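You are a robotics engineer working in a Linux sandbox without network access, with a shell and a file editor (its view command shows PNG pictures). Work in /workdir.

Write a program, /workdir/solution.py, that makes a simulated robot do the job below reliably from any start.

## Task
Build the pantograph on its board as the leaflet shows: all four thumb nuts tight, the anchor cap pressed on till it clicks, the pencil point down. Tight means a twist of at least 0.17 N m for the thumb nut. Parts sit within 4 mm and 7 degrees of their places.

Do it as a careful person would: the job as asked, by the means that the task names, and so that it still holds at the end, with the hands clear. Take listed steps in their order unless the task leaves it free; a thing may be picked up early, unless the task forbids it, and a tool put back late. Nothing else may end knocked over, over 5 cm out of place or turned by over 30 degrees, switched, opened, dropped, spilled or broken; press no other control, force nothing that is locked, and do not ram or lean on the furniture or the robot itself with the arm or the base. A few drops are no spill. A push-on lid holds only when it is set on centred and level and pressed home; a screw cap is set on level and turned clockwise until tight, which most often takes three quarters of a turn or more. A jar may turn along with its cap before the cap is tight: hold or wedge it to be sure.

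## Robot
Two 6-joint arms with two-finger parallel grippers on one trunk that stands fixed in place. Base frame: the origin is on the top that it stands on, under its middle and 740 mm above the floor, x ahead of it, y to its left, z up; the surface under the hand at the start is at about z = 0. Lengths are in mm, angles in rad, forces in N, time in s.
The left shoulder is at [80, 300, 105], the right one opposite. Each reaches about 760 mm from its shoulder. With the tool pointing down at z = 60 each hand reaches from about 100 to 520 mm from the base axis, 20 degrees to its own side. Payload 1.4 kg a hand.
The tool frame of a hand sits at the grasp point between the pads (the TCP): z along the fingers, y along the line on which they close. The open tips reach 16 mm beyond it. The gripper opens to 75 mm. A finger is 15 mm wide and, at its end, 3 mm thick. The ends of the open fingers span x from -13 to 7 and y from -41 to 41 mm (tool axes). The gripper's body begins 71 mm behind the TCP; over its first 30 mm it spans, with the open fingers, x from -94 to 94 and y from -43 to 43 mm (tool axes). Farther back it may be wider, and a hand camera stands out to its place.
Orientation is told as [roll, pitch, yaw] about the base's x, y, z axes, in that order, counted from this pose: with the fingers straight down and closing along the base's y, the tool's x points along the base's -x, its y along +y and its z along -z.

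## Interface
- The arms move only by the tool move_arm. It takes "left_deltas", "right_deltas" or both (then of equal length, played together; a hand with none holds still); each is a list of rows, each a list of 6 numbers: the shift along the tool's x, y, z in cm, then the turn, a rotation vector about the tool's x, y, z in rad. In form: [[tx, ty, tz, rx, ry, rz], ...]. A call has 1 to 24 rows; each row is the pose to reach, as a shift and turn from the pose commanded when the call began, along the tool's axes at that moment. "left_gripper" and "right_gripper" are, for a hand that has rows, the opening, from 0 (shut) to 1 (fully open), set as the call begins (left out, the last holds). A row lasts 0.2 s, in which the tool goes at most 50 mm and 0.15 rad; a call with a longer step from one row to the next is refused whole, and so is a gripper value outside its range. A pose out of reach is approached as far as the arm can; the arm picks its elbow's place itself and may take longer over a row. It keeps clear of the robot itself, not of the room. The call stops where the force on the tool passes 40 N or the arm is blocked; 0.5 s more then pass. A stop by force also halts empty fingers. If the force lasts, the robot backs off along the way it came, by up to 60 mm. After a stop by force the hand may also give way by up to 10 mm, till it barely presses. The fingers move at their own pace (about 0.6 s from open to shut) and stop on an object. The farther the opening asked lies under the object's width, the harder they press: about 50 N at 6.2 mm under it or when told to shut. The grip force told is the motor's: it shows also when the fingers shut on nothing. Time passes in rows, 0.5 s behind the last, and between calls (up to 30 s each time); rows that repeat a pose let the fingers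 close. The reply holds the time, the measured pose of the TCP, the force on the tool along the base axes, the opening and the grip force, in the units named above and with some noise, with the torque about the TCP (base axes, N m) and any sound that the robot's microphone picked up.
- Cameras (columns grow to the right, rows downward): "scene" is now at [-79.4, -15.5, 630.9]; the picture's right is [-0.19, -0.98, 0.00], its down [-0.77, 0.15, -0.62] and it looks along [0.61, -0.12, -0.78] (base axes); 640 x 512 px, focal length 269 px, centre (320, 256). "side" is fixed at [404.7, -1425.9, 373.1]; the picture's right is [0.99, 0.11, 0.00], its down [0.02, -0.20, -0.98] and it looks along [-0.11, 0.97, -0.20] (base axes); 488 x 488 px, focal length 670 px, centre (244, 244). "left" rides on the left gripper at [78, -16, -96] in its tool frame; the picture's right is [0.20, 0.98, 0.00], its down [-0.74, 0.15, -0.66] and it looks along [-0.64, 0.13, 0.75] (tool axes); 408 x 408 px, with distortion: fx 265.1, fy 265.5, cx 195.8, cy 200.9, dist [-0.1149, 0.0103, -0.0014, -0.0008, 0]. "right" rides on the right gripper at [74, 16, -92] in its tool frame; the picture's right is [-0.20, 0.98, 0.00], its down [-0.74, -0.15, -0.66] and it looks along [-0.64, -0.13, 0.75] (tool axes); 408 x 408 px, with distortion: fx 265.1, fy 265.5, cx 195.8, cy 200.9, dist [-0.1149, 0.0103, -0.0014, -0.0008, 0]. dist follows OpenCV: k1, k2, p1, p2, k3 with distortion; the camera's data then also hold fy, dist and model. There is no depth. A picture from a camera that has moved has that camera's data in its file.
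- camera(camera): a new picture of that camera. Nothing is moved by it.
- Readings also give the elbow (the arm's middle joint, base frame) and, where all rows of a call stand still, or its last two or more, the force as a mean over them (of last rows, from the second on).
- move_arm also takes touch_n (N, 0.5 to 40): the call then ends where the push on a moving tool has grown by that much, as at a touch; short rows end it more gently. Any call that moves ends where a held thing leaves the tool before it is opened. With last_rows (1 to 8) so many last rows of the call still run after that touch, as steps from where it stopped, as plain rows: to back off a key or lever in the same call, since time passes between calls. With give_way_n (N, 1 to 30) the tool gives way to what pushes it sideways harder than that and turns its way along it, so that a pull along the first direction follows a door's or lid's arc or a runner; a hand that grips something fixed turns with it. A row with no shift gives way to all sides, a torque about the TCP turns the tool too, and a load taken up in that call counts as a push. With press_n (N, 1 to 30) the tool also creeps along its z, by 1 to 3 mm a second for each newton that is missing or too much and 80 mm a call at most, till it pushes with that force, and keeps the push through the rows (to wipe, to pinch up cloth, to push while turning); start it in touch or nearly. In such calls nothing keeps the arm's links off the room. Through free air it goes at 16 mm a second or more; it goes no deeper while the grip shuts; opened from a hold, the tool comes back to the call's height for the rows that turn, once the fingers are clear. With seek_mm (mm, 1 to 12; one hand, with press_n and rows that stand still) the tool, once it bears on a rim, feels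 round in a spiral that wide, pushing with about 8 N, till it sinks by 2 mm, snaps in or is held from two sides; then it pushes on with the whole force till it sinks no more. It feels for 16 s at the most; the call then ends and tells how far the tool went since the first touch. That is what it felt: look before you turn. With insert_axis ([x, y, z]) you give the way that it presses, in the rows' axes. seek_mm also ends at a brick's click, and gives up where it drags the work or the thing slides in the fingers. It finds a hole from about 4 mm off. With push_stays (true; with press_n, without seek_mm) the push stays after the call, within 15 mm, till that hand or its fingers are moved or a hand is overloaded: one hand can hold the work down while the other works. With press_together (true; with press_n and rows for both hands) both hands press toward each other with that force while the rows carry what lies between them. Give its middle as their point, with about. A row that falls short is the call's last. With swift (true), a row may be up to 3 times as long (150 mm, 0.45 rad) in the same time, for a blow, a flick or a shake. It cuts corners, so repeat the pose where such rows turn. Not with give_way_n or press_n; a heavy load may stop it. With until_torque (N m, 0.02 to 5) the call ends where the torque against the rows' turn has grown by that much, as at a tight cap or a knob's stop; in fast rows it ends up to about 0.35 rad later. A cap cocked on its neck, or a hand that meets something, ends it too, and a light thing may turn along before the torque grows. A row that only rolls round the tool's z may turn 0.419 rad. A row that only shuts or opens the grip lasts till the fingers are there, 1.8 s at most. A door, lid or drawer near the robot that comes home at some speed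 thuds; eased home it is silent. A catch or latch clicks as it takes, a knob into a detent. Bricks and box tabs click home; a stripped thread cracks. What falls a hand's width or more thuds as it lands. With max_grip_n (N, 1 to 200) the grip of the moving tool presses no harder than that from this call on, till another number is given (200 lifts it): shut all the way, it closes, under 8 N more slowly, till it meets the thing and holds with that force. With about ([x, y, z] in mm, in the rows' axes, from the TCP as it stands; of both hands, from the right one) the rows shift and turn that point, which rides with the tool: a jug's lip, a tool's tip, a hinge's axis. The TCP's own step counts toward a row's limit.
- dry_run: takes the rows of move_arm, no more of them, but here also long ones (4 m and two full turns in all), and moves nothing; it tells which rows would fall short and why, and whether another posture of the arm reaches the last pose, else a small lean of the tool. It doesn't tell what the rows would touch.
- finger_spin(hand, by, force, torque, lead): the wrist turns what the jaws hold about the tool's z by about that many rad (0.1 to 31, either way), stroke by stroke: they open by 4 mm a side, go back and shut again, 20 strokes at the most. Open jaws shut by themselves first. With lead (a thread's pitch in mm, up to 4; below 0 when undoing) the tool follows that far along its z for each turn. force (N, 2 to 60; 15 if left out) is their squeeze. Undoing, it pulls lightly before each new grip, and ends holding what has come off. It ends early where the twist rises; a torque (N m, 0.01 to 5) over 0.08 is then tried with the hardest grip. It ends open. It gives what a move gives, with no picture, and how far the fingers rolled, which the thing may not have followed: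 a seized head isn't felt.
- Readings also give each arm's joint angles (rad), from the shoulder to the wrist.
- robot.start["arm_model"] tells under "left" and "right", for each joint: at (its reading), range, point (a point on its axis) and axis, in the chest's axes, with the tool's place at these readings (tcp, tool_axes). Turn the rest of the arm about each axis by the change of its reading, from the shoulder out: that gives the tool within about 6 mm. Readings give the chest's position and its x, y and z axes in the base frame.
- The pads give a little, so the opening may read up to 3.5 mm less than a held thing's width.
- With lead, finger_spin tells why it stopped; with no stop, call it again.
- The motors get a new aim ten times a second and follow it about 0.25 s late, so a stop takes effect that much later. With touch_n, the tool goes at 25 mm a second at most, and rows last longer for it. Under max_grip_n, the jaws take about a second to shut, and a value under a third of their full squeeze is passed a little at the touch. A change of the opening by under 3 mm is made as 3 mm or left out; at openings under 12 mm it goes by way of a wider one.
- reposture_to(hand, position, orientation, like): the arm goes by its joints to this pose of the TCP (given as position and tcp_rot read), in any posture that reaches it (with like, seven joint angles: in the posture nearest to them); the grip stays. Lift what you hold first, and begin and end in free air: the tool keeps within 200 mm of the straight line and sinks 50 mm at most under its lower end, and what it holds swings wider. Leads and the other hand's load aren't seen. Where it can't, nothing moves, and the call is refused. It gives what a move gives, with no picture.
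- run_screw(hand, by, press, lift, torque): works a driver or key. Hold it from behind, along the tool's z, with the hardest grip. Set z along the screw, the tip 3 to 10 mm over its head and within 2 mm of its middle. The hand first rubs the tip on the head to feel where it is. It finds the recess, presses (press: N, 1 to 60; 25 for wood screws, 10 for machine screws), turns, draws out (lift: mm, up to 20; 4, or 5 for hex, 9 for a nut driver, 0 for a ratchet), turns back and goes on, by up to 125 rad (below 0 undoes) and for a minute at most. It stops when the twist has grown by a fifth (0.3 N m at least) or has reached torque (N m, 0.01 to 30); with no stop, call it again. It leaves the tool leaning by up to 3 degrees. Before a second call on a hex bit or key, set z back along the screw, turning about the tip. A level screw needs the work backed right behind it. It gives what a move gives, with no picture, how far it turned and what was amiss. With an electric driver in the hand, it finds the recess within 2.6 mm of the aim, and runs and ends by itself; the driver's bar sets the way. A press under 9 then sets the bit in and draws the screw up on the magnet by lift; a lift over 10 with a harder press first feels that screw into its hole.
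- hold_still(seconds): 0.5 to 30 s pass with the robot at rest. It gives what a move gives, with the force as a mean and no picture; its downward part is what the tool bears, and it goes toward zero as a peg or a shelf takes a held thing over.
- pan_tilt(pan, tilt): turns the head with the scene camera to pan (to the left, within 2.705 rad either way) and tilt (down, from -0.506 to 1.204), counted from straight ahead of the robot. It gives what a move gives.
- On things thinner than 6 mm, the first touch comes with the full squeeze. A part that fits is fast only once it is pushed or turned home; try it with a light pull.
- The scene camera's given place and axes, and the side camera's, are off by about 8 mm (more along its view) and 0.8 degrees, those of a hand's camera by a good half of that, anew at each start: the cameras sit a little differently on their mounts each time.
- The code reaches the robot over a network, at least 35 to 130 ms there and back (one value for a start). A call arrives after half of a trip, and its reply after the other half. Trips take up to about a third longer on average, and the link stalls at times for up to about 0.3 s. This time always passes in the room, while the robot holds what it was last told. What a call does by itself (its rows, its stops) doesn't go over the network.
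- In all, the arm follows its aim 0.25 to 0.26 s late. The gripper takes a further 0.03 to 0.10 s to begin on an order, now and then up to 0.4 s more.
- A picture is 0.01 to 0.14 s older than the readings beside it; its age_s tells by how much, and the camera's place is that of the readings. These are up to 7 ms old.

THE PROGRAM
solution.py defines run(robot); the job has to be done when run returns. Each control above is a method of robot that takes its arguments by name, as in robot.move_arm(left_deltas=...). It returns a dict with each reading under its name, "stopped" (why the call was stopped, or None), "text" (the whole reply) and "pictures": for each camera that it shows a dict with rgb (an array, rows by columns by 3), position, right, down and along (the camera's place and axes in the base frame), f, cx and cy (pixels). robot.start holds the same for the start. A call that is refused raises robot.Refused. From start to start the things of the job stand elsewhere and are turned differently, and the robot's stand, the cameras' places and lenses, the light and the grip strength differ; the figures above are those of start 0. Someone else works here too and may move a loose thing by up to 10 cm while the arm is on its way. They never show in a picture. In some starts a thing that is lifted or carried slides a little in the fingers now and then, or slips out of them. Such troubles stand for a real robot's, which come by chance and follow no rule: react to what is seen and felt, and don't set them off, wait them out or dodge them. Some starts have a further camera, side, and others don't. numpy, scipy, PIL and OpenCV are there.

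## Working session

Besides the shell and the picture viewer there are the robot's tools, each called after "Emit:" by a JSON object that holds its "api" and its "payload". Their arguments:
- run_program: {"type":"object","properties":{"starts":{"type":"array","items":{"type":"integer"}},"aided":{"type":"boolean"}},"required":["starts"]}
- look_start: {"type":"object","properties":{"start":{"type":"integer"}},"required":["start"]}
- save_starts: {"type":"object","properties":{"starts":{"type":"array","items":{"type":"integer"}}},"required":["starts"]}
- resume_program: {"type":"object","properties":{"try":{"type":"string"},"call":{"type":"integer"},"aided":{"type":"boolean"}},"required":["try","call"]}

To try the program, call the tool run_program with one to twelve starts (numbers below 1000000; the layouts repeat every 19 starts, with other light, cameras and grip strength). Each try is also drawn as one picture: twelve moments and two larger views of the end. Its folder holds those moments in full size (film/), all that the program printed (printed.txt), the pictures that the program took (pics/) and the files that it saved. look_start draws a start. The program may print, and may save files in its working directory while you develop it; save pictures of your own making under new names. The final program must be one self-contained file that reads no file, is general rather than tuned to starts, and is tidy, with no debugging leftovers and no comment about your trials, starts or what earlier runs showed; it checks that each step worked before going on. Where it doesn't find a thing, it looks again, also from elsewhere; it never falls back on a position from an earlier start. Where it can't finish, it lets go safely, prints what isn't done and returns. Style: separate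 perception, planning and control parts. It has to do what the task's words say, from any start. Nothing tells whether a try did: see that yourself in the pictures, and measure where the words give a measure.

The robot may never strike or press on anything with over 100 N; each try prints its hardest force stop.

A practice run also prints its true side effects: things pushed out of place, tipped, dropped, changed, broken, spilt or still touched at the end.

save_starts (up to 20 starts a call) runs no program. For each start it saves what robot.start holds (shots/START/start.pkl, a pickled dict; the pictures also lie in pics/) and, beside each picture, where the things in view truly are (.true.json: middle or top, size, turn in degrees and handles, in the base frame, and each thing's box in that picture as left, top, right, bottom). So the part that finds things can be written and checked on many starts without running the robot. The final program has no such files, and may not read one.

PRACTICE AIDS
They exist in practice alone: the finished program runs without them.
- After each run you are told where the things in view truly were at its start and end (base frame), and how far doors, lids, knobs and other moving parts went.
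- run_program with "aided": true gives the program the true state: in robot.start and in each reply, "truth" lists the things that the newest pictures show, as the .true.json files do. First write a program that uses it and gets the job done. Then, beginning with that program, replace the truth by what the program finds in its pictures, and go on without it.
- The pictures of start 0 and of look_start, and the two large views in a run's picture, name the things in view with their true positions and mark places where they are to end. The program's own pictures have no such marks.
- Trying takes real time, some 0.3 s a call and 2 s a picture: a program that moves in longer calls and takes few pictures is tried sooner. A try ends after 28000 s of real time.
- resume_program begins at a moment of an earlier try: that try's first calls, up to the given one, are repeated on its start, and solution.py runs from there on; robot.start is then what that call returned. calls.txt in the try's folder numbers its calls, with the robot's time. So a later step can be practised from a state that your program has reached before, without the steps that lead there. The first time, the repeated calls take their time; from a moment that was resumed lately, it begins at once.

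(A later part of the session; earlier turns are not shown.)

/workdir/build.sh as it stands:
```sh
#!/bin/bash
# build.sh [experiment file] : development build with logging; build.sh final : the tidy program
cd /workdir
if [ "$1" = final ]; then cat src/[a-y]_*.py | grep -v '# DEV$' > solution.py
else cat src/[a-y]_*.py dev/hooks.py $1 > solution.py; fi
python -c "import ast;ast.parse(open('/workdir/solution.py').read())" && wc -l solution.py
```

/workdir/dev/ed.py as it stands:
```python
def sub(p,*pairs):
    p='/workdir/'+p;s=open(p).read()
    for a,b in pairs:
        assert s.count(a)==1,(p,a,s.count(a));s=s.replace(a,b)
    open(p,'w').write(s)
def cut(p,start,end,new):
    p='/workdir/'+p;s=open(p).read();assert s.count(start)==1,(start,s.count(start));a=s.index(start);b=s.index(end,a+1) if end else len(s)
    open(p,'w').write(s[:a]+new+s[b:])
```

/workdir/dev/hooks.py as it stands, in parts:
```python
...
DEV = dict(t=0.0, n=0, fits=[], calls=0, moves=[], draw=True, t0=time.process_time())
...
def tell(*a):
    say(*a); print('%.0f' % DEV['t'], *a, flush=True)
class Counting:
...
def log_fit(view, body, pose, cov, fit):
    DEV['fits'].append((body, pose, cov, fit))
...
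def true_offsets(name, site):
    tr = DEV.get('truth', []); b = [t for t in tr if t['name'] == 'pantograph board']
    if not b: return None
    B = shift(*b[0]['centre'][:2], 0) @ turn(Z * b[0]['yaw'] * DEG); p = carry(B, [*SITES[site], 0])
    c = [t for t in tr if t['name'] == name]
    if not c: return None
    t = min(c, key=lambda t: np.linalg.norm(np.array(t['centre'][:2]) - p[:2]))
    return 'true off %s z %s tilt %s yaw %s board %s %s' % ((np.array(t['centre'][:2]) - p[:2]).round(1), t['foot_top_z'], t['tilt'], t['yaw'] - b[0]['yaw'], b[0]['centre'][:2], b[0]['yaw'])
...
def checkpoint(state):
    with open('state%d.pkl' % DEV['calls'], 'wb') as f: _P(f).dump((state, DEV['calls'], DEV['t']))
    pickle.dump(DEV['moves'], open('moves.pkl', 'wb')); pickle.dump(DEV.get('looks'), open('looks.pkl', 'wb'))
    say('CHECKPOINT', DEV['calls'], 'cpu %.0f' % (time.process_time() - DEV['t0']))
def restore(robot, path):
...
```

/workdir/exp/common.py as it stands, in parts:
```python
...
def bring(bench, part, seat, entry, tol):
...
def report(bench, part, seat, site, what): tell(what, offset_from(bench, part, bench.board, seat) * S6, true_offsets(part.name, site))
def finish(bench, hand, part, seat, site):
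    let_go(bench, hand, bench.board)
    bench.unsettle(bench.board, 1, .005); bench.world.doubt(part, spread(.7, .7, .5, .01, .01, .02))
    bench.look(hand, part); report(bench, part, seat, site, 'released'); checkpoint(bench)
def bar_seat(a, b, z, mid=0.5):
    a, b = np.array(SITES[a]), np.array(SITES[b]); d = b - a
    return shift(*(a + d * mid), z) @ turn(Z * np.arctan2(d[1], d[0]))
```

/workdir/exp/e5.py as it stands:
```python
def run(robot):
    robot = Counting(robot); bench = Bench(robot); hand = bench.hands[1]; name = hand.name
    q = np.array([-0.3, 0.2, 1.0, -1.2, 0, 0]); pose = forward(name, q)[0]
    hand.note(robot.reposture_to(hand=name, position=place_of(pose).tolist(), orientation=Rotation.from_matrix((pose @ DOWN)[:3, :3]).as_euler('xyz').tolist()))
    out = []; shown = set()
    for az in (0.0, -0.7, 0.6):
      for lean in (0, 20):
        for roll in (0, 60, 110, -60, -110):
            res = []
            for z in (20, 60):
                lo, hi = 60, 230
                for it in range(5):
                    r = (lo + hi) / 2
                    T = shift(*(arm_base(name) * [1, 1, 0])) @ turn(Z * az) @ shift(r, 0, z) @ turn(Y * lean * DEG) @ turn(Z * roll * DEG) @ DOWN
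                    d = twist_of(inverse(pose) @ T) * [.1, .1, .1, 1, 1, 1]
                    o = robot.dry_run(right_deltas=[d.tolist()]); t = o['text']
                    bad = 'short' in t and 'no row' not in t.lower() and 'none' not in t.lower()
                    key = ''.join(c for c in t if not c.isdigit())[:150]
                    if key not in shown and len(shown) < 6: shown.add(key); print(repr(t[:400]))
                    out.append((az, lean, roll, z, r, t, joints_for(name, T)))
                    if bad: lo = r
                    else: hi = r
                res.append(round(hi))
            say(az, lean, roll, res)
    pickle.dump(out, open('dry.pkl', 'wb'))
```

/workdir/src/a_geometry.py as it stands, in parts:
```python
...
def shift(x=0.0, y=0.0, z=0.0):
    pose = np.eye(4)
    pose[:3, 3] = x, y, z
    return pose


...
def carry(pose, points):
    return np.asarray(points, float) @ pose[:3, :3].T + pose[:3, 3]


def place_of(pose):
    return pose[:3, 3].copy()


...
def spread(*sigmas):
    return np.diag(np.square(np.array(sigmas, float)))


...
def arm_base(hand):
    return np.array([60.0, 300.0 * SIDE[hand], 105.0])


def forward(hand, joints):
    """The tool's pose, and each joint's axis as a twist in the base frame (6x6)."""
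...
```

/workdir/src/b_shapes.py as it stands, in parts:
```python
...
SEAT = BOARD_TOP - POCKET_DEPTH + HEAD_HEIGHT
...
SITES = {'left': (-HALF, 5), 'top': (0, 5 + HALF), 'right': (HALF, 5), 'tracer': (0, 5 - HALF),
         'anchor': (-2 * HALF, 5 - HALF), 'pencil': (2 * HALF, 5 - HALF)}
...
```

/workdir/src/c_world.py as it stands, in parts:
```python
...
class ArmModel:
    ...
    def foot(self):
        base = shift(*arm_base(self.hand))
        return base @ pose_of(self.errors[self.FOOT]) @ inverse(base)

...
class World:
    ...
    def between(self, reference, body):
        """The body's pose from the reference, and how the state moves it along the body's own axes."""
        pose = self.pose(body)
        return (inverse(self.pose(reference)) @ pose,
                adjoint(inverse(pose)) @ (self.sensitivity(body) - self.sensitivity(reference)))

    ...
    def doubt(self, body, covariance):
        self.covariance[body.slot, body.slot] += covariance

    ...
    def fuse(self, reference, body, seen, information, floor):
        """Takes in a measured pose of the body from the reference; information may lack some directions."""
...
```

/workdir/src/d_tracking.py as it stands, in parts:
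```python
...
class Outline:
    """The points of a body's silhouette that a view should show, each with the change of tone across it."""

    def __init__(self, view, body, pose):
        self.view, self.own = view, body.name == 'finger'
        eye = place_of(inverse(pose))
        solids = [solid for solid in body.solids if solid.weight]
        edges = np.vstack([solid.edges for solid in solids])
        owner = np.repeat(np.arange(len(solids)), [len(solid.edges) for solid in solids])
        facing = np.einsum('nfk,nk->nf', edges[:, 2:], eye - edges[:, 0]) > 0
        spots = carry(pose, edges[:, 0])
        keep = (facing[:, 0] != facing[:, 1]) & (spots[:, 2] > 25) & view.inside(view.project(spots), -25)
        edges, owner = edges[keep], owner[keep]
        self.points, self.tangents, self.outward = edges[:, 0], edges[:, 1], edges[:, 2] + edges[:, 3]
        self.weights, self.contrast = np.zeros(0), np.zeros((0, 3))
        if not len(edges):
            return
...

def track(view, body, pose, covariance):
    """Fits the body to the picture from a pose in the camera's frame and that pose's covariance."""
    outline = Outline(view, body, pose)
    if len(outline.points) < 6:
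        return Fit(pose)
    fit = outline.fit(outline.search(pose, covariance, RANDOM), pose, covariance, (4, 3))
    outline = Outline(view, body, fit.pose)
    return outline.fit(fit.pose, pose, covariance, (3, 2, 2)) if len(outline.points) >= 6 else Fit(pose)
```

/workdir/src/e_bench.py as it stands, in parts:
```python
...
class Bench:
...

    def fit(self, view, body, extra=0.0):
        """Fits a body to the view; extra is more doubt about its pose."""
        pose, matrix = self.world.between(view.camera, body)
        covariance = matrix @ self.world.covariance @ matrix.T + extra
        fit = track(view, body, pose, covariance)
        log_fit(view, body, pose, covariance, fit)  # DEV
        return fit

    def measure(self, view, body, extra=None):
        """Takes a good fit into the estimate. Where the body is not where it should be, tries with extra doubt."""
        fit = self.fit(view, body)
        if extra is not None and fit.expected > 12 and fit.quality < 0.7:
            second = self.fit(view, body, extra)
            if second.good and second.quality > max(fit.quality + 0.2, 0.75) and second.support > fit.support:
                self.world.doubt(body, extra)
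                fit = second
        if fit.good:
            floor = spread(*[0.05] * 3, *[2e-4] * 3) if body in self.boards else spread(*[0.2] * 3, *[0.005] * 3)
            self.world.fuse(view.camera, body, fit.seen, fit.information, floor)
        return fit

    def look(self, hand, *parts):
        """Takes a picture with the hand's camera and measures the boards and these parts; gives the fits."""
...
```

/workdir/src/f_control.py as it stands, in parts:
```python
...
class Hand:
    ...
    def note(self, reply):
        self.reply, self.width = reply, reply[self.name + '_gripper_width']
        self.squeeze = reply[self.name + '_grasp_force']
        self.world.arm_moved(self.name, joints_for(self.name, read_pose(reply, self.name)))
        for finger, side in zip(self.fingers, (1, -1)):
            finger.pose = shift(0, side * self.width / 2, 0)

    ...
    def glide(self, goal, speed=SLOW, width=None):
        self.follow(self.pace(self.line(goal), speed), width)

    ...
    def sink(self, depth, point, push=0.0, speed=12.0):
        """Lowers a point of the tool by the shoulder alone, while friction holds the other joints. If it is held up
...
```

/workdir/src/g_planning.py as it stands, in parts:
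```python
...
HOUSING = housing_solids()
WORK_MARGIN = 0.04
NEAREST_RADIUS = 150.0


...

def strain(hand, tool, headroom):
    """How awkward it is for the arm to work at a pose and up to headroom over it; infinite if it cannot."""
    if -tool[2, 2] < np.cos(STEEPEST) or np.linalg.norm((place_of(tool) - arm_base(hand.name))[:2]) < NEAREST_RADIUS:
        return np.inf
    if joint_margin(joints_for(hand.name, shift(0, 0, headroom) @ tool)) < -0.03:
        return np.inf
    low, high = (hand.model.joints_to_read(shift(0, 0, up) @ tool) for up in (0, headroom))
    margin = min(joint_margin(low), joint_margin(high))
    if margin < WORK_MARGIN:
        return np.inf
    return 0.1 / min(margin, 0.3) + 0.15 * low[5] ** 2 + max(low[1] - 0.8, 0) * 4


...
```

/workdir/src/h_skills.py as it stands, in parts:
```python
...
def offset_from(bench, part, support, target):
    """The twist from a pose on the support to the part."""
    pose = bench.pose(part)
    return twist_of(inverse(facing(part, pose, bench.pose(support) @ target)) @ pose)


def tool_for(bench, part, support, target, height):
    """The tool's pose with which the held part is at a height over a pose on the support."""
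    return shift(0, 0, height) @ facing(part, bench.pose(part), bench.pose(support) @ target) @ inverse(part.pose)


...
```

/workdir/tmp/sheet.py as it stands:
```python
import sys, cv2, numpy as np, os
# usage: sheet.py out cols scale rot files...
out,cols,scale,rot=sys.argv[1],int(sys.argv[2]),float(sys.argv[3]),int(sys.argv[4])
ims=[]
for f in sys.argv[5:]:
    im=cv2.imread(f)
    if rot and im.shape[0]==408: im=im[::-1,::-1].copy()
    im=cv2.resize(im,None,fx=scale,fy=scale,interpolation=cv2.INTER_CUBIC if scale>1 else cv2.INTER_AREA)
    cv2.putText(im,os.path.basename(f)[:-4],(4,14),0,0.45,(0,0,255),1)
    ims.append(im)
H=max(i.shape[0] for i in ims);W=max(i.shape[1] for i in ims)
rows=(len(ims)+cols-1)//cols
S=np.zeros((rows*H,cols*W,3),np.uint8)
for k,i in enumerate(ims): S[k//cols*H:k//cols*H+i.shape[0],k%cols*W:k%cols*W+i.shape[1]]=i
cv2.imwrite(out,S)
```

```bash
cd /workdir; sed -i 's/q = np.array(\[-0.3, 0.2, 1.0, -1.2, 0, 0\])/q = np.array([-0.3, 0.1, 0.15, -0.25, 0, 0])/; s/for lean in (0, 20)/for lean in (0, 15)/; s/for z in (20, 60)/for z in (20, 75)/' exp/e5.py; python - <<'EOF'
import sys;sys.path.insert(0,'dev')
exec(open('dev/lib.py').read())
print(forward('right',np.array([-0.3, 0.1, 0.15, -0.25, 0, 0]))[0])
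EOF
./build.sh exp/e5.py
```

```text
[[  -0.96    0.3     0.    303.21]
 [   0.3     0.96   -0.   -375.23]
 [  -0.      0.     -1.    124.95]
 [   0.      0.      0.      1.  ]]
1401 solution.py
```

Emit:
{"api": "run_program", "payload": {"starts": [0], "aided": true}}

```text
start 0: the program ran to its end; ended at 31 s after 301 calls; force stops 0; side effects: none; picture: runs/020_start0/film.png
truly, at the start (base frame, mm): pantograph board middle [283.0, -66.0, 23.0], turned -91.0 degrees; pivot middle [316.0, -304.0, 34.0], turned -92.0 degrees; pivot middle [241.0, -516.0, 21.0], turned 125.0 degrees; pivot middle [430.0, -395.0, 21.0], turned 118.0 degrees; tracer pivot middle [310.0, -472.0, 34.0], turned -92.0 degrees; plain long bar middle [411.0, 268.0, 30.0], turned -93.0 degrees; socket bar middle [355.0, 271.0, 37.0], turned -93.0 degrees; short bar middle [299.0, 273.0, 30.0], turned -93.0 degrees; short bar middle [243.0, 276.0, 30.0], turned -93.0 degrees; thick pencil middle [383.0, -419.0, 44.0], turned -92.0 degrees; thumb nut middle [216.0, -283.0, 25.0], turned -111.0 degrees; thumb nut middle [436.0, -316.0, 7.0], turned 166.0 degrees; thumb nut middle [363.0, -542.0, 7.0], turned 155.0 degrees; thumb nut middle [391.0, -468.0, 25.0], turned -6.0 degrees; anchor cap middle [280.0, -427.0, 27.0], turned -166.0 degrees; bar board middle [327.0, 272.0, 13.0], turned -93.0 degrees
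truly, at the end (base frame, mm): pantograph board middle [283.0, -66.0, 23.0], turned -91.0 degrees; pivot middle [316.0, -304.0, 34.0], turned -92.0 degrees; pivot middle [241.0, -516.0, 21.0], turned 125.0 degrees; pivot middle [430.0, -395.0, 21.0], turned 118.0 degrees; tracer pivot middle [310.0, -472.0, 34.0], turned -92.0 degrees; plain long bar middle [411.0, 268.0, 30.0], turned -93.0 degrees; socket bar middle [355.0, 271.0, 37.0], turned -93.0 degrees; short bar middle [299.0, 273.0, 30.0], turned -93.0 degrees; short bar middle [243.0, 276.0, 30.0], turned -93.0 degrees; thick pencil middle [383.0, -419.0, 44.0], turned -92.0 degrees; thumb nut middle [216.0, -283.0, 25.0], turned -111.0 degrees; thumb nut middle [436.0, -316.0, 7.0], turned 166.0 degrees; thumb nut middle [363.0, -542.0, 7.0], turned 155.0 degrees; thumb nut middle [391.0, -468.0, 25.0], turned -6.0 degrees; anchor cap middle [280.0, -427.0, 27.0], turned -166.0 degrees; pivot board middle [308.0, -388.0, 20.0], turned -92.0 degrees
"right hand would fall short: row 1 (row 1: the arm would meet the robot's body; short by 25.0 mm and 0.052 rad; no clear posture reaches the last pose from here; it does with the tool turned by [-0.192, 0.192, 0.0] rad about the base axes)"
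'every row is in reach'
"right hand would fall short: row 1 (row 1: the arm would meet the robot's body; short by 14.0 mm and 0.052 rad; another posture of the arm reaches the last pose)"
```

```bash
cd /workdir; cut -c11- runs/020_start0/log.txt | tr '\n' ';'; python - <<'EOF'
import pickle,re,collections,numpy as np
np.set_printoptions(precision=2,suppress=True)
o=pickle.load(open('runs/020_start0/dry.pkl','rb'))
c=collections.Counter(re.sub(r'-?[\d.]{2,}','#',t[5])[:110] for t in o);print(c)
EOF
```

```text
 0.0 0 0 [166, 134]; 0.0 0 60 [118, 113]; 0.0 0 110 [140, 129]; 0.0 0 -60 [118, 113]; 0.0 0 -110 [140, 129]; 0.0 15 0 [134, 102]; 0.0 15 60 [102, 102]; 0.0 15 110 [124, 118]; 0.0 15 -60 [97, 102];1 0.0 15 -110 [118, 113];1 -0.7 0 0 [166, 129];1 -0.7 0 60 [118, 113];1 -0.7 0 110 [140, 129];1 -0.7 0 -60 [124, 113];1 -0.7 0 -110 [150, 129];1 -0.7 15 0 [134, 102];1 -0.7 15 60 [102, 102];1 -0.7 15 110 [124, 113];1 -0.7 15 -60 [113, 102];1 -0.7 15 -110 [124, 118];1 0.6 0 0 [166, 134];1 0.6 0 60 [118, 118];1 0.6 0 110 [145, 134];1 0.6 0 -60 [118, 118];1 0.6 0 -110 [140, 134];1 0.6 15 0 [140, 108];1 0.6 15 60 [108, 108];1 0.6 15 110 [124, 118];1 0.6 15 -60 [102, 102];1 0.6 15 -110 [124, 118];Counter({'every row is in reach': 152, "right hand would fall short: row 1 (row 1: the arm would meet the robot's body; short by # mm and # rad; no cl": 147, "right hand would fall short: row 1 (row 1: the arm would meet the robot's body; short by # mm and # rad; anoth": 1})
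```

```bash
cd /workdir/dev; cat ed.py; python - <<'EOF'
from ed import *
sub('../src/g_planning.py',
 ("NEAREST_RADIUS = 150.0\n", "HOUSING_POINTS = np.vstack([solid.edges[:, 0] for solid in HOUSING])\n"),
 ("""def strain(hand, tool, headroom):""", '''def clear_of_foot(hand, tool):
    """Whether the gripper and the wrist keep off the arm's own foot."""
    radius = lambda points: np.linalg.norm((carry(tool, points) - arm_base(hand.name))[:, :2], axis=1).min()
    return radius(HOUSING_POINTS) > 82 and radius([(-44, 0, -166)]) > 145


def strain(hand, tool, headroom):'''),
 ("np.linalg.norm((place_of(tool) - arm_base(hand.name))[:2]) < NEAREST_RADIUS", "not clear_of_foot(hand, tool)"))
sub('../src/d_tracking.py',
 ('''across it."""

    def __init__(self, view, body, pose):''', '''across it.
    With whole, what rides on the body counts as a part of it."""

    def __init__(self, view, body, pose, whole=False):'''),
 ("""        solids = [solid for solid in body.solids if solid.weight]
        edges = np.vstack([solid.edges for solid in solids])
""", """        members = [(body, np.eye(4))] + [(other, other.pose) for other in view.world.bodies if whole and other.parent is body]
        solids, frames = zip(*[(solid, frame) for member, frame in members for solid in member.solids if solid.weight])
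        edges = np.vstack([solid.edges @ frame[:3, :3].T + np.outer([1, 0, 0, 0], place_of(frame))
                           for solid, frame in zip(solids, frames)])
"""),
 ("def track(view, body, pose, covariance):", "def track(view, body, pose, covariance, whole=False):"),
 ("    outline = Outline(view, body, pose)\n", "    outline = Outline(view, body, pose, whole)\n"),
 ("    outline = Outline(view, body, fit.pose)\n", "    outline = Outline(view, body, fit.pose, whole)\n"))
cut('../src/e_bench.py', "    def fit(self, view, body, extra=0.0):", "        if fit.good:\n            floor", '''    def fit(self, view, body, extra=0.0, whole=False):
        """Fits a body to the view; extra is more doubt about its pose."""
        pose, matrix = self.world.between(view.camera, body)
        covariance = matrix @ self.world.covariance @ matrix.T + extra
        fit = track(view, body, pose, covariance, whole)
        log_fit(view, body, pose, covariance, fit)  # DEV
        return fit

    def measure(self, view, body, extra=None):
        """Takes a good fit into the estimate. Where the body is not where it should be, tries with extra doubt."""
        fit = self.fit(view, body)
        if extra is not None and fit.expected > 12 and fit.quality < 0.7:
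            first, second = self.fit(view, body, whole=True), self.fit(view, body, extra, whole=True)
            if second.good and second.quality > first.quality + 0.2 and second.support > first.support + 6:
                self.world.doubt(body, extra)
                self.world.fuse(view.camera, body, second.seen, second.information, spread(*[0.5] * 3, *[0.003] * 3))
                fit = self.fit(view, body)
''')
EOF
sed -n 60,85p ../src/e_bench.py
cat > ../exp/e4.py <<'EOF'
def run(robot):
    robot = Counting(robot); bench = restore(robot, '/workdir/runs/018_start0/state247.pkl'); get = lambda n: [p for p in bench.parts if p.name == n and p.parent is not bench.board]
    try:
        for name, seat, site in [('short bar', bar_seat('left', 'tracer', SEAT + 8), 'left')]:
            part = get(name)[0]; entry = 53 - seat[2, 3]
            hand, seat, gap = bring(bench, part, seat, entry, [.4, .4, 1.5, .012, .012, .005])
            hand.sink(gap + 4, place_of(part.pose))
            bench.look(hand, part)
            hand.glide(tool_for(bench, part, bench.board, seat, 2), 12)
            bench.look(hand, part)
            hand.sink(offset_from(bench, part, bench.board, seat)[2], place_of(part.pose), 1.5)
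            finish(bench, hand, part, seat, site)
        part = get('thumb nut')[0]
        hand, seat, gap = bring(bench, part, shift(*SITES['tracer'], 45), 8, [.35, .35, 1.5, .015, .015, .5])
        checkpoint(bench)
        hand.sink(gap + 4, place_of(part.pose), 1.5)
        report(bench, part, seat, 'tracer', 'sunk'); bench.look(hand, part); checkpoint(bench)
        for k in range(3):
            o = robot.finger_spin(hand=hand.name, by=6.28, force=15, torque=0.25, lead=1.0)
            hand.note(o); tell(o['text'][o['text'].index('head pan'):][30:], true_offsets(part.name, 'tracer'), [t['yaw'] for t in o['truth'] if 'nut' in t['name']])
            bench.look(hand)
    finally:
        checkpoint(bench)
EOF
cd ..; ./build.sh "exp/common.py exp/e4.py"
```

```text
def sub(p,*pairs):
    p='/workdir/'+p;s=open(p).read()
    for a,b in pairs:
        assert s.count(a)==1,(p,a,s.count(a));s=s.replace(a,b)
    open(p,'w').write(s)
def cut(p,start,end,new):
    p='/workdir/'+p;s=open(p).read();assert s.count(start)==1,(start,s.count(start));a=s.index(start);b=s.index(end,a+1) if end else len(s)
    open(p,'w').write(s[:a]+new+s[b:])
        self.world.doubt(body, sliding(self.pose(body), distance, angle))

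    def gripped(self, hand, part, grip):
        """The part is now between the jaws, which have centred it and laid their faces against it."""
        kind, world = KINDS[part.name], self.world
        world.hand_over(part, hand.model)
        hand.held = part
        say('in hand', twist_of(part.pose @ grip) * [1, 1, 1, 1e3, 1e3, 1e3])  # DEV
        axes = adjoint(grip @ shift(0, 0, 8))
        world.doubt(part, axes @ spread(0.4, 2, 0.3, 0.04, 0.01, 0.04) @ axes.T)
        flat = kind.width == BAR_WIDTH
        trust = np.diag([0, 1 / 0.2 ** 2, 0, 1 / 0.006 ** 2, 0, flat / 0.006 ** 2])
        back = np.linalg.inv(axes)
        world.fuse(hand.model, part, inverse(grip), back.T @ trust @ back, np.zeros((6, 6)))

    def view_from(self, hand):
        picture = self.robot.camera(camera=hand.name)['pictures'][hand.name]
        return View(self.world, hand.camera, picture)

    def fit(self, view, body, extra=0.0):
        """Fits a body to the view; extra is more doubt about its pose."""
        pose, matrix = self.world.between(view.camera, body)
        covariance = matrix @ self.world.covariance @ matrix.T + extra
        fit = track(view, body, pose, covariance)
        log_fit(view, body, pose, covariance, fit)  # DEV
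        return fit
1418 solution.pyTraceback (most recent call last):
  File "<stdin>", line 2, in <module>
  File "/workdir/dev/ed.py", line 2, in sub
    p='/workdir/'+p;s=open(p).read()
                      ~~~~^^^
FileNotFoundError: [Errno 2] No such file or directory: '/workdir/../src/g_planning.py'
```

Emit:
{"api": "resume_program", "payload": {"try": "018_start0", "call": 247, "aided": true}}

```text
start 0: the program crashed; ended at 374 s after 42 calls; force stops 0; side effects: none; picture: runs/021_start0/film.png
truly, at the start (base frame, mm): pantograph board middle [283.0, -66.0, 23.0], turned -91.0 degrees; pivot middle [316.0, -304.0, 34.0], turned -92.0 degrees; pivot middle [241.0, -516.0, 21.0], turned 125.0 degrees; pivot middle [430.0, -395.0, 21.0], turned 118.0 degrees; tracer pivot middle [310.0, -472.0, 34.0], turned -92.0 degrees; plain long bar middle [411.0, 268.0, 30.0], turned -93.0 degrees; socket bar middle [355.0, 271.0, 37.0], turned -93.0 degrees; short bar middle [299.0, 273.0, 30.0], turned -93.0 degrees; short bar middle [243.0, 276.0, 30.0], turned -93.0 degrees; thick pencil middle [383.0, -419.0, 44.0], turned -92.0 degrees; thumb nut middle [216.0, -283.0, 25.0], turned -111.0 degrees; thumb nut middle [436.0, -316.0, 7.0], turned 166.0 degrees; thumb nut middle [363.0, -542.0, 7.0], turned 155.0 degrees; thumb nut middle [391.0, -468.0, 25.0], turned -6.0 degrees; anchor cap middle [280.0, -427.0, 27.0], turned -166.0 degrees; bar board middle [327.0, 272.0, 13.0], turned -93.0 degrees
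truly, at the end (base frame, mm): pantograph board middle [283.0, -66.0, 23.0], turned -91.0 degrees; pivot middle [288.0, 0.0, 32.0], turned -31.0 degrees; pivot middle [355.0, -67.0, 32.0], turned -151.0 degrees; pivot middle [287.0, -133.0, 32.0], turned 149.0 degrees; tracer pivot middle [221.0, -66.0, 32.0], turned 30.0 degrees; plain long bar middle [288.0, 0.0, 33.0], turned -46.0 degrees; socket bar middle [287.0, -133.0, 48.0], turned -136.0 degrees; short bar middle [254.0, -100.0, 33.0], turned -46.0 degrees; short bar middle [254.0, -33.0, 41.0], turned -136.0 degrees; thick pencil middle [383.0, -419.0, 44.0], turned -92.0 degrees; thumb nut middle [216.0, -283.0, 25.0], turned -111.0 degrees; thumb nut middle [436.0, -316.0, 7.0], turned 166.0 degrees; thumb nut middle [363.0, -542.0, 7.0], turned 155.0 degrees; thumb nut middle [391.0, -468.0, 25.0], turned -6.0 degrees; anchor cap middle [280.0, -427.0, 27.0], turned -166.0 degrees; pivot board middle [308.0, -388.0, 20.0], turned -92.0 degrees
308 plan short bar 1.5 ('left', 0.0, (0, 0, 4.0))
349 released [ -1.29  -0.36  -0.38 -10.25  15.12  -3.13] true off [-35.2 -34.1] z [37.0, 45.0] tilt 0 yaw -45.0 board [283.0, -66.0] -91.0
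349 plan thumb nut 1.4 ('right', 0.0, (0, 0, 9.5))
Traceback (most recent call last):
  File "solution.py", line 1409, in run
    hand, seat, gap = bring(bench, part, shift(*SITES['tracer'], 45), 8, [.35, .35, 1.5, .015, .015, .5])
                      ~~~~~^^^^^^^^^^^^^^^^^^^^^^^^^^^^^^^^^^^^^^^^^^^^^^^^^^^^^^^^^^^^^^^^^^^^^^^^^^^^^^
  File "solution.py", line 1382, in bring
    take(bench, part, tr)
    ~~~~^^^^^^^^^^^^^^^^^
  File "solution.py", line 1228, in take
    hand.glide(bench.pose(part) @ grip @ shift(0, 0, -back), STEADY if back else SLOW)
    ~~~~~~~~~~^^^^^^^^^^^^^^^^^^^^^^^^^^^^^^^^^^^^^^^^^^^^^^^^^^^^^^^^^^^^^^^^^^^^^^^^
  File "solution.py", line 963, in glide
    self.follow(self.pace(self.line(goal), speed), width)
    ~~~~~~~~~~~^^^^^^^^^^^^^^^^^^^^^^^^^^^^^^^^^^^^^^^^^^
  File "solution.py", line 928, in follow
    self.send(aims + [aims[-1], path[-1]], width)
    ~~~~~~~~~^^^^^^^^^^^^^^^^^^^^^^^^^^^^^^^^^^^^
  File "solution.py", line 912, in send
    raise Setback(f'the {self.name} arm was stopped ({self.reply["stopped"] or "out of reach"})')
<run_path>.Setback: the right arm was stopped (out of reach)
```

```bash
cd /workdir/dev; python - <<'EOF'
from ed import *
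sub('src/g_planning.py',
 ("NEAREST_RADIUS = 150.0\n", "HOUSING_POINTS = np.vstack([solid.edges[:, 0] for solid in HOUSING])\n"),
 ("""def strain(hand, tool, headroom):""", '''def clear_of_foot(hand, tool):
    """Whether the gripper and the wrist keep off the arm's own foot."""
    radius = lambda points: np.linalg.norm((carry(tool, points) - arm_base(hand.name))[:, :2], axis=1).min()
    return radius(HOUSING_POINTS) > 82 and radius([(-44, 0, -166)]) > 145


def strain(hand, tool, headroom):'''),
 ("np.linalg.norm((place_of(tool) - arm_base(hand.name))[:2]) < NEAREST_RADIUS", "not clear_of_foot(hand, tool)"))
sub('src/d_tracking.py',
 ('''across it."""

    def __init__(self, view, body, pose):''', '''across it.
    With whole, what rides on the body counts as a part of it."""

    def __init__(self, view, body, pose, whole=False):'''),
 ("""        solids = [solid for solid in body.solids if solid.weight]
        edges = np.vstack([solid.edges for solid in solids])
""", """        members = [(body, np.eye(4))] + [(other, other.pose) for other in view.world.bodies if whole and other.parent is body]
        solids, frames = zip(*[(solid, frame) for member, frame in members for solid in member.solids if solid.weight])
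        edges = np.vstack([solid.edges @ frame[:3, :3].T + np.outer([1, 0, 0, 0], place_of(frame))
                           for solid, frame in zip(solids, frames)])
"""),
 ("def track(view, body, pose, covariance):", "def track(view, body, pose, covariance, whole=False):"),
 ("    outline = Outline(view, body, pose)\n", "    outline = Outline(view, body, pose, whole)\n"),
 ("    outline = Outline(view, body, fit.pose)\n", "    outline = Outline(view, body, fit.pose, whole)\n"))
cut('src/e_bench.py', "    def fit(self, view, body, extra=0.0):", "        if fit.good:\n            floor", '''    def fit(self, view, body, extra=0.0, whole=False):
        """Fits a body to the view; extra is more doubt about its pose."""
        pose, matrix = self.world.between(view.camera, body)
        covariance = matrix @ self.world.covariance @ matrix.T + extra
        fit = track(view, body, pose, covariance, whole)
        log_fit(view, body, pose, covariance, fit)  # DEV
        return fit

    def measure(self, view, body, extra=None):
        """Takes a good fit into the estimate. Where the body is not where it should be, tries with extra doubt."""
        fit = self.fit(view, body)
        if extra is not None and fit.expected > 12 and fit.quality < 0.7:
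            first, second = self.fit(view, body, whole=True), self.fit(view, body, extra, whole=True)
            if second.good and second.quality > first.quality + 0.2 and second.support > first.support + 6:
                self.world.doubt(body, extra)
                self.world.fuse(view.camera, body, second.seen, second.information, spread(*[0.5] * 3, *[0.003] * 3))
                fit = self.fit(view, body)
''')
EOF
cd ..; ./build.sh "exp/common.py exp/e4.py"; ls runs/021_start0/*.pkl
```

```text
1428 solution.py
runs/021_start0/looks.pkl
runs/021_start0/moves.pkl
runs/021_start0/state281.pkl
runs/021_start0/state289.pkl
```

```bash
cd /workdir; cat > exp/e4.py <<'EOF'
def run(robot):
    robot = Counting(robot); bench = restore(robot, '/workdir/runs/021_start0/state281.pkl'); get = lambda n: [p for p in bench.parts if p.name == n and p.parent is not bench.board]
    try:
        part = get('thumb nut')[0]
        hand, seat, gap = bring(bench, part, shift(*SITES['tracer'], 45), 8, [.35, .35, 1.5, .015, .015, .5])
        checkpoint(bench)
        hand.sink(gap + 4, place_of(part.pose), 1.5)
        report(bench, part, seat, 'tracer', 'sunk'); bench.look(hand, part); checkpoint(bench)
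        for k in range(3):
            o = robot.finger_spin(hand=hand.name, by=6.28, force=15, torque=0.25, lead=1.0)
            hand.note(o); tell(o['text'][o['text'].index('head pan'):][30:], true_offsets(part.name, 'tracer'), [t['yaw'] for t in o['truth'] if 'nut' in t['name']])
            bench.look(hand)
    finally:
        checkpoint(bench)
EOF
./build.sh "exp/common.py exp/e4.py"
```

```text
1419 solution.py
```

Emit:
{"api": "resume_program", "payload": {"try": "021_start0", "call": 281, "aided": true}}

```text
start 0: the program ran to its end; ended at 562 s after 28 calls; force stops 0; side effects: pg short1 is still touched; pg nut0 is still touched; picture: runs/022_start0/film.png
truly, at the start (base frame, mm): pantograph board middle [283.0, -66.0, 23.0], turned -91.0 degrees; pivot middle [316.0, -304.0, 34.0], turned -92.0 degrees; pivot middle [241.0, -516.0, 21.0], turned 125.0 degrees; pivot middle [430.0, -395.0, 21.0], turned 118.0 degrees; tracer pivot middle [310.0, -472.0, 34.0], turned -92.0 degrees; plain long bar middle [411.0, 268.0, 30.0], turned -93.0 degrees; socket bar middle [355.0, 271.0, 37.0], turned -93.0 degrees; short bar middle [299.0, 273.0, 30.0], turned -93.0 degrees; short bar middle [243.0, 276.0, 30.0], turned -93.0 degrees; thick pencil middle [383.0, -419.0, 44.0], turned -92.0 degrees; thumb nut middle [216.0, -283.0, 25.0], turned -111.0 degrees; thumb nut middle [436.0, -316.0, 7.0], turned 166.0 degrees; thumb nut middle [363.0, -542.0, 7.0], turned 155.0 degrees; thumb nut middle [391.0, -468.0, 25.0], turned -6.0 degrees; anchor cap middle [280.0, -427.0, 27.0], turned -166.0 degrees; bar board middle [327.0, 272.0, 13.0], turned -93.0 degrees
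truly, at the end (base frame, mm): pantograph board middle [283.0, -66.0, 23.0], turned -91.0 degrees; pivot middle [290.0, 2.0, 32.0], turned -31.0 degrees; pivot middle [356.0, -66.0, 32.0], turned -151.0 degrees; pivot middle [287.0, -134.0, 32.0], turned 149.0 degrees; tracer pivot middle [223.0, -65.0, 33.0], turned 30.0 degrees; plain long bar middle [289.0, 2.0, 33.0], turned -45.0 degrees; socket bar middle [277.0, -119.0, 48.0], turned -146.0 degrees; short bar middle [255.0, -100.0, 34.0], turned -47.0 degrees; short bar middle [257.0, -32.0, 42.0], turned -135.0 degrees; thick pencil middle [383.0, -419.0, 44.0], turned -92.0 degrees; thumb nut middle [225.0, -64.0, 58.0], turned -102.0 degrees; thumb nut middle [436.0, -316.0, 7.0], turned 166.0 degrees; thumb nut middle [363.0, -542.0, 7.0], turned 155.0 degrees; thumb nut middle [391.0, -468.0, 25.0], turned -6.0 degrees; anchor cap middle [280.0, -427.0, 27.0], turned -166.0 degrees; blue drape middle [315.0, 513.0, 18.0], its own corners [[281.0, 526.0, 1.0], [216.0, 453.0, 19.0], [374.0, 501.0, 1.0], [335.0, 597.0, 1.0]], 28% lying open
349 plan thumb nut 1.5 ('right', 0.0, (0, 0, 9.5))
391 sunk [-0.51 -0.03  5.25 -4.43 20.31 -0.  ] true off [ 1.2 -0.1] z [50.0, 65.0] tilt 2 yaw 64.0 board [283.0, -66.0] -91.0
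465 
fingers rolled: 1.623
strokes: 4 true off [ 0.2 -1.1] z [51.0, 65.0] tilt 0 yaw -12.0 board [283.0, -66.0] -91.0 [-103.0, 166.0, 155.0, -6.0]
532 
fingers rolled: 0.052
strokes: 3 true off [ 0.2 -1.1] z [51.0, 65.0] tilt 0 yaw -10.0 board [283.0, -66.0] -91.0 [-101.0, 166.0, 155.0, -6.0]
562 
fingers rolled: 0.052
strokes: 3
stopped: the arm has no room for the strokes true off [4.2 0.9] z [49.0, 67.0] tilt 7 yaw -11.0 board [283.0, -66.0] -91.0 [-102.0, 166.0, 155.0, -6.0]
```

```bash
cd /workdir; cut -c1-260 runs/022_start0/log.txt | tail -45; tail -12 runs/022_start0/calls.txt
```

```text
 348.9 c281 plan thumb nut 1.5 ('right', 0.0, (0, 0, 9.5))
 369.1 c286   look 286 r: board 52 q0.98 d0.8/2; pivot_board 36 q0.74 d0.7/3; socket_bar 37 q0.93 d0.8/4; thumb_nut 52 q0.70 d1.3/0
 371.6 c287 glide error [ 0.6   0.74  0.28  2.67 -4.57  0.66]
 371.6 c288   look 288 r: board 48 q0.98 d0.3/0; pivot_board 25 q0.83 d0.4/1; socket_bar 41 q0.84 d0.5/4; thumb_nut 52 q0.66 d0.2/0
 374.4 c289 glide error [-0.33 -0.2  -0.59 -2.45 -1.22  5.22]
 374.4 c290   look 290 r: board 43 q0.98 d0.2/1; pivot_board 15 q0.87 d0.1/0; socket_bar 39 q0.79 d0.3/4; thumb_nut 52 q0.79 d0.2/0
 374.4 c291   look 291 r: board 43 q0.98 d0.1/0; pivot_board 15 q0.85 d0.0/0; socket_bar 39 q0.79 d0.2/2; thumb_nut 52 q0.74 d0.1/0
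 377.1 c293 gripped 23.0 49.8 [-0.06 -0.44  0.29  0.16  0.    0.06]
 377.1 c293 in hand [ 0.2  -0.4   0.36  0.44 -2.21 -5.03]
 379.3 c295   look 295 r: board 48 q0.98 d0.2/1; pivot_board 36 q0.73 d0.2/1; socket_bar 41 q0.86 d0.3/1; thumb_nut 30 q0.58 d0.3/2
 379.3 c295 in hand [ 0.45  0.03  0.36 -0.13 -3.38 -5.33]
 385.1 c297   look 297 r: board 101 q0.95 d0.3/1; socket_bar 79 q0.96 d0.1/2; short_bar 41 q0.95 d0.2/4; short_bar 14 q0.87 d1.6/22; thumb_nut 30 q0.90 d0.3/2
 387.4 c299   look 299 r: board 95 q0.95 d0.0/0; plain_long_bar 38 q0.97 d0.2/1; socket_bar 71 q0.99 d0.0/2; short_bar 38 q0.95 d0.1/3; short_bar 14 q0.93 d0.5/8
 387.4 c299 line up [-0.4   0.89  1.1   9.2  -8.51  0.14]
 389.1 c301   look 301 r: board 99 q0.96 d0.5/1; plain_long_bar 41 q0.98 d0.2/2; socket_bar 68 q0.99 d0.1/1; short_bar 38 q0.95 d0.1/2; short_bar 13 q0.86 d0.2/3
 389.1 c301 line up [ 0.37 -0.11  1.17  8.49 -8.7   0.14]
 389.1 c301 CHECKPOINT 301 cpu 2
 390.9 c302 sunk [-0.51 -0.03  5.25 -4.43 20.31 -0.  ] true off [ 1.2 -0.1] z [50.0, 65.0] tilt 2 yaw 64.0 board [283.0, -66.0] -91.0
 390.9 c303   look 303 r: board 95 q0.96 d0.7/2; plain_long_bar 39 q0.95 d0.3/2; socket_bar 67 q0.99 d0.1/0; short_bar 37 q0.97 d0.0/3; short_bar 15 q0.94 d0.2/3; thumb_nut 30 q0.94 d0.3/6
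 390.9 c303 CHECKPOINT 303 cpu 3
 465.2 c304 
fingers rolled: 1.623
strokes: 4 true off [ 0.2 -1.1] z [51.0, 65.0] tilt 0 yaw -12.0 board [283.0, -66.0] -91.0 [-103.0, 166.0, 155.0, -6.0]
 465.2 c305   look 305 r: board 83 q0.99 d1.0/1; plain_long_bar 55 q0.98 d1.9/5; socket_bar 44 q0.87 d0.4/1; short_bar 35 q0.81 d0.1/1; short_bar 45 q0.80 d0.2/5
 531.6 c306 
fingers rolled: 0.052
strokes: 3 true off [ 0.2 -1.1] z [51.0, 65.0] tilt 0 yaw -10.0 board [283.0, -66.0] -91.0 [-101.0, 166.0, 155.0, -6.0]
 531.6 c307   look 307 r: board 56 q0.98 d0.6/1; pivot 9 q0.88 d0.5/2; !plain_long_bar 55 q0.50 d0.2/1; socket_bar 60 q0.90 d0.2/3; short_bar 35 q0.94 d0.2/1; short_bar 48 q0.84 d0.8/6
 561.5 c308 
fingers rolled: 0.052
strokes: 3
stopped: the arm has no room for the strokes true off [4.2 0.9] z [49.0, 67.0] tilt 7 yaw -11.0 board [283.0, -66.0] -91.0 [-102.0, 166.0, 155.0, -6.0]
 561.5 c309   look 309 r: board 72 q0.92 d0.4/2; !pivot 9 q0.06 d0.1/1; !plain_long_bar 51 q0.52 d2.5/8; !socket_bar 49 q0.08 d0.2/2; !short_bar 12 q0.46 d0.0/0; short_bar 43 q0.75 d1.2/4
 561.5 c309 CHECKPOINT 309 cpu 4
298 387.4 s move_arm
299 387.5 s camera
300 389.1 s move_arm
301 389.2 s camera
302 390.9 s move_arm
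303 391.1 s camera
304 465.2 s finger_spin
305 465.4 s camera
306 531.6 s finger_spin
307 531.7 s camera
308 561.5 s finger_spin
309 561.5 s camera
```

View /workdir/runs/022_start0/film.png

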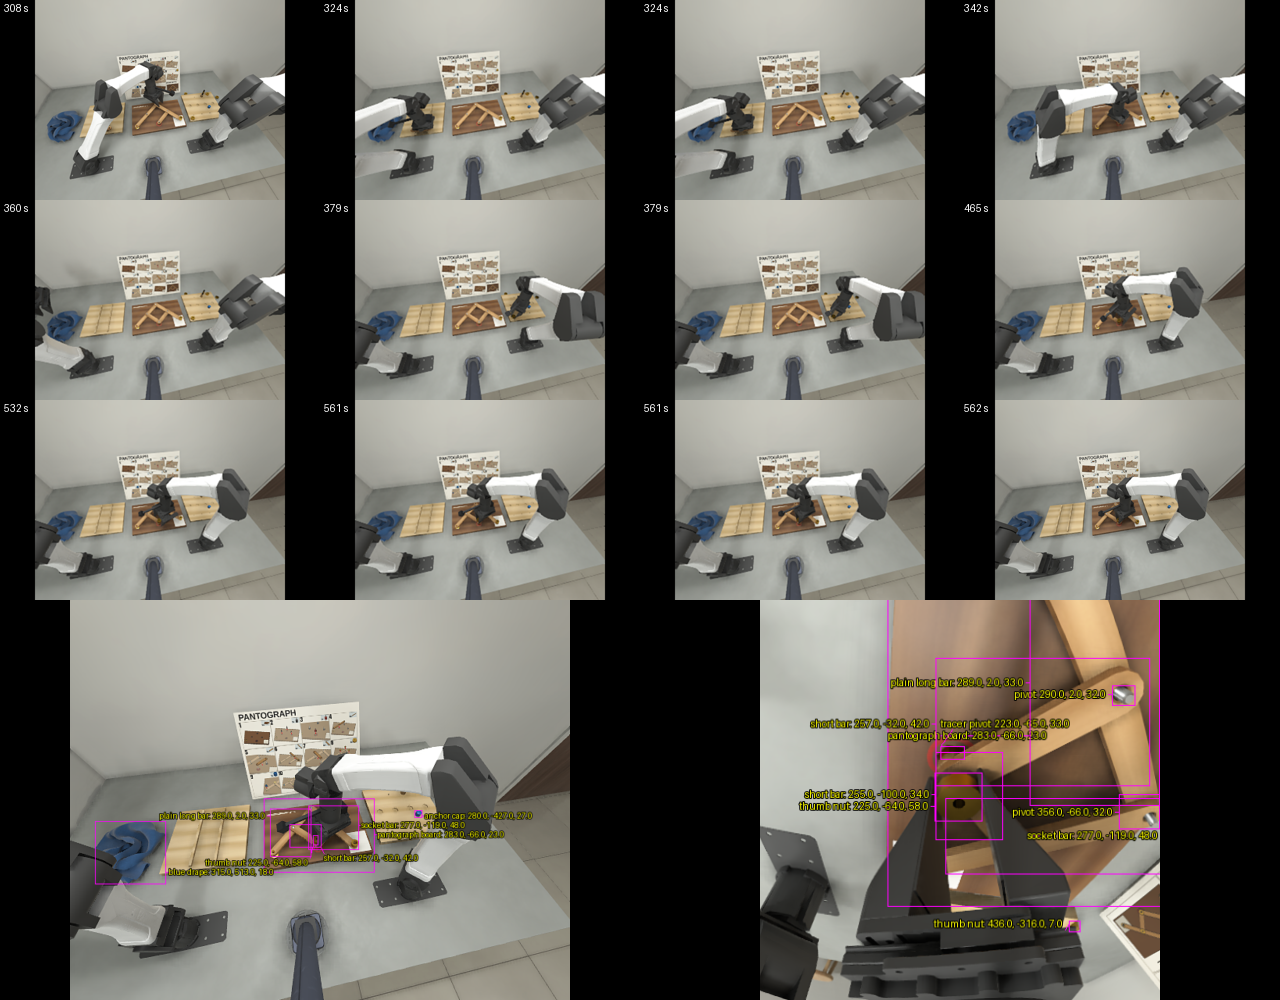

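```bash
cd /workdir; python tmp/sheet.py tmp/s.png 2 0.9 0 runs/022_start0/o0303.jpg runs/022_start0/o0305.jpg runs/022_start0/o0307.jpg runs/022_start0/o0309.jpg
```

```text
(no output)
```

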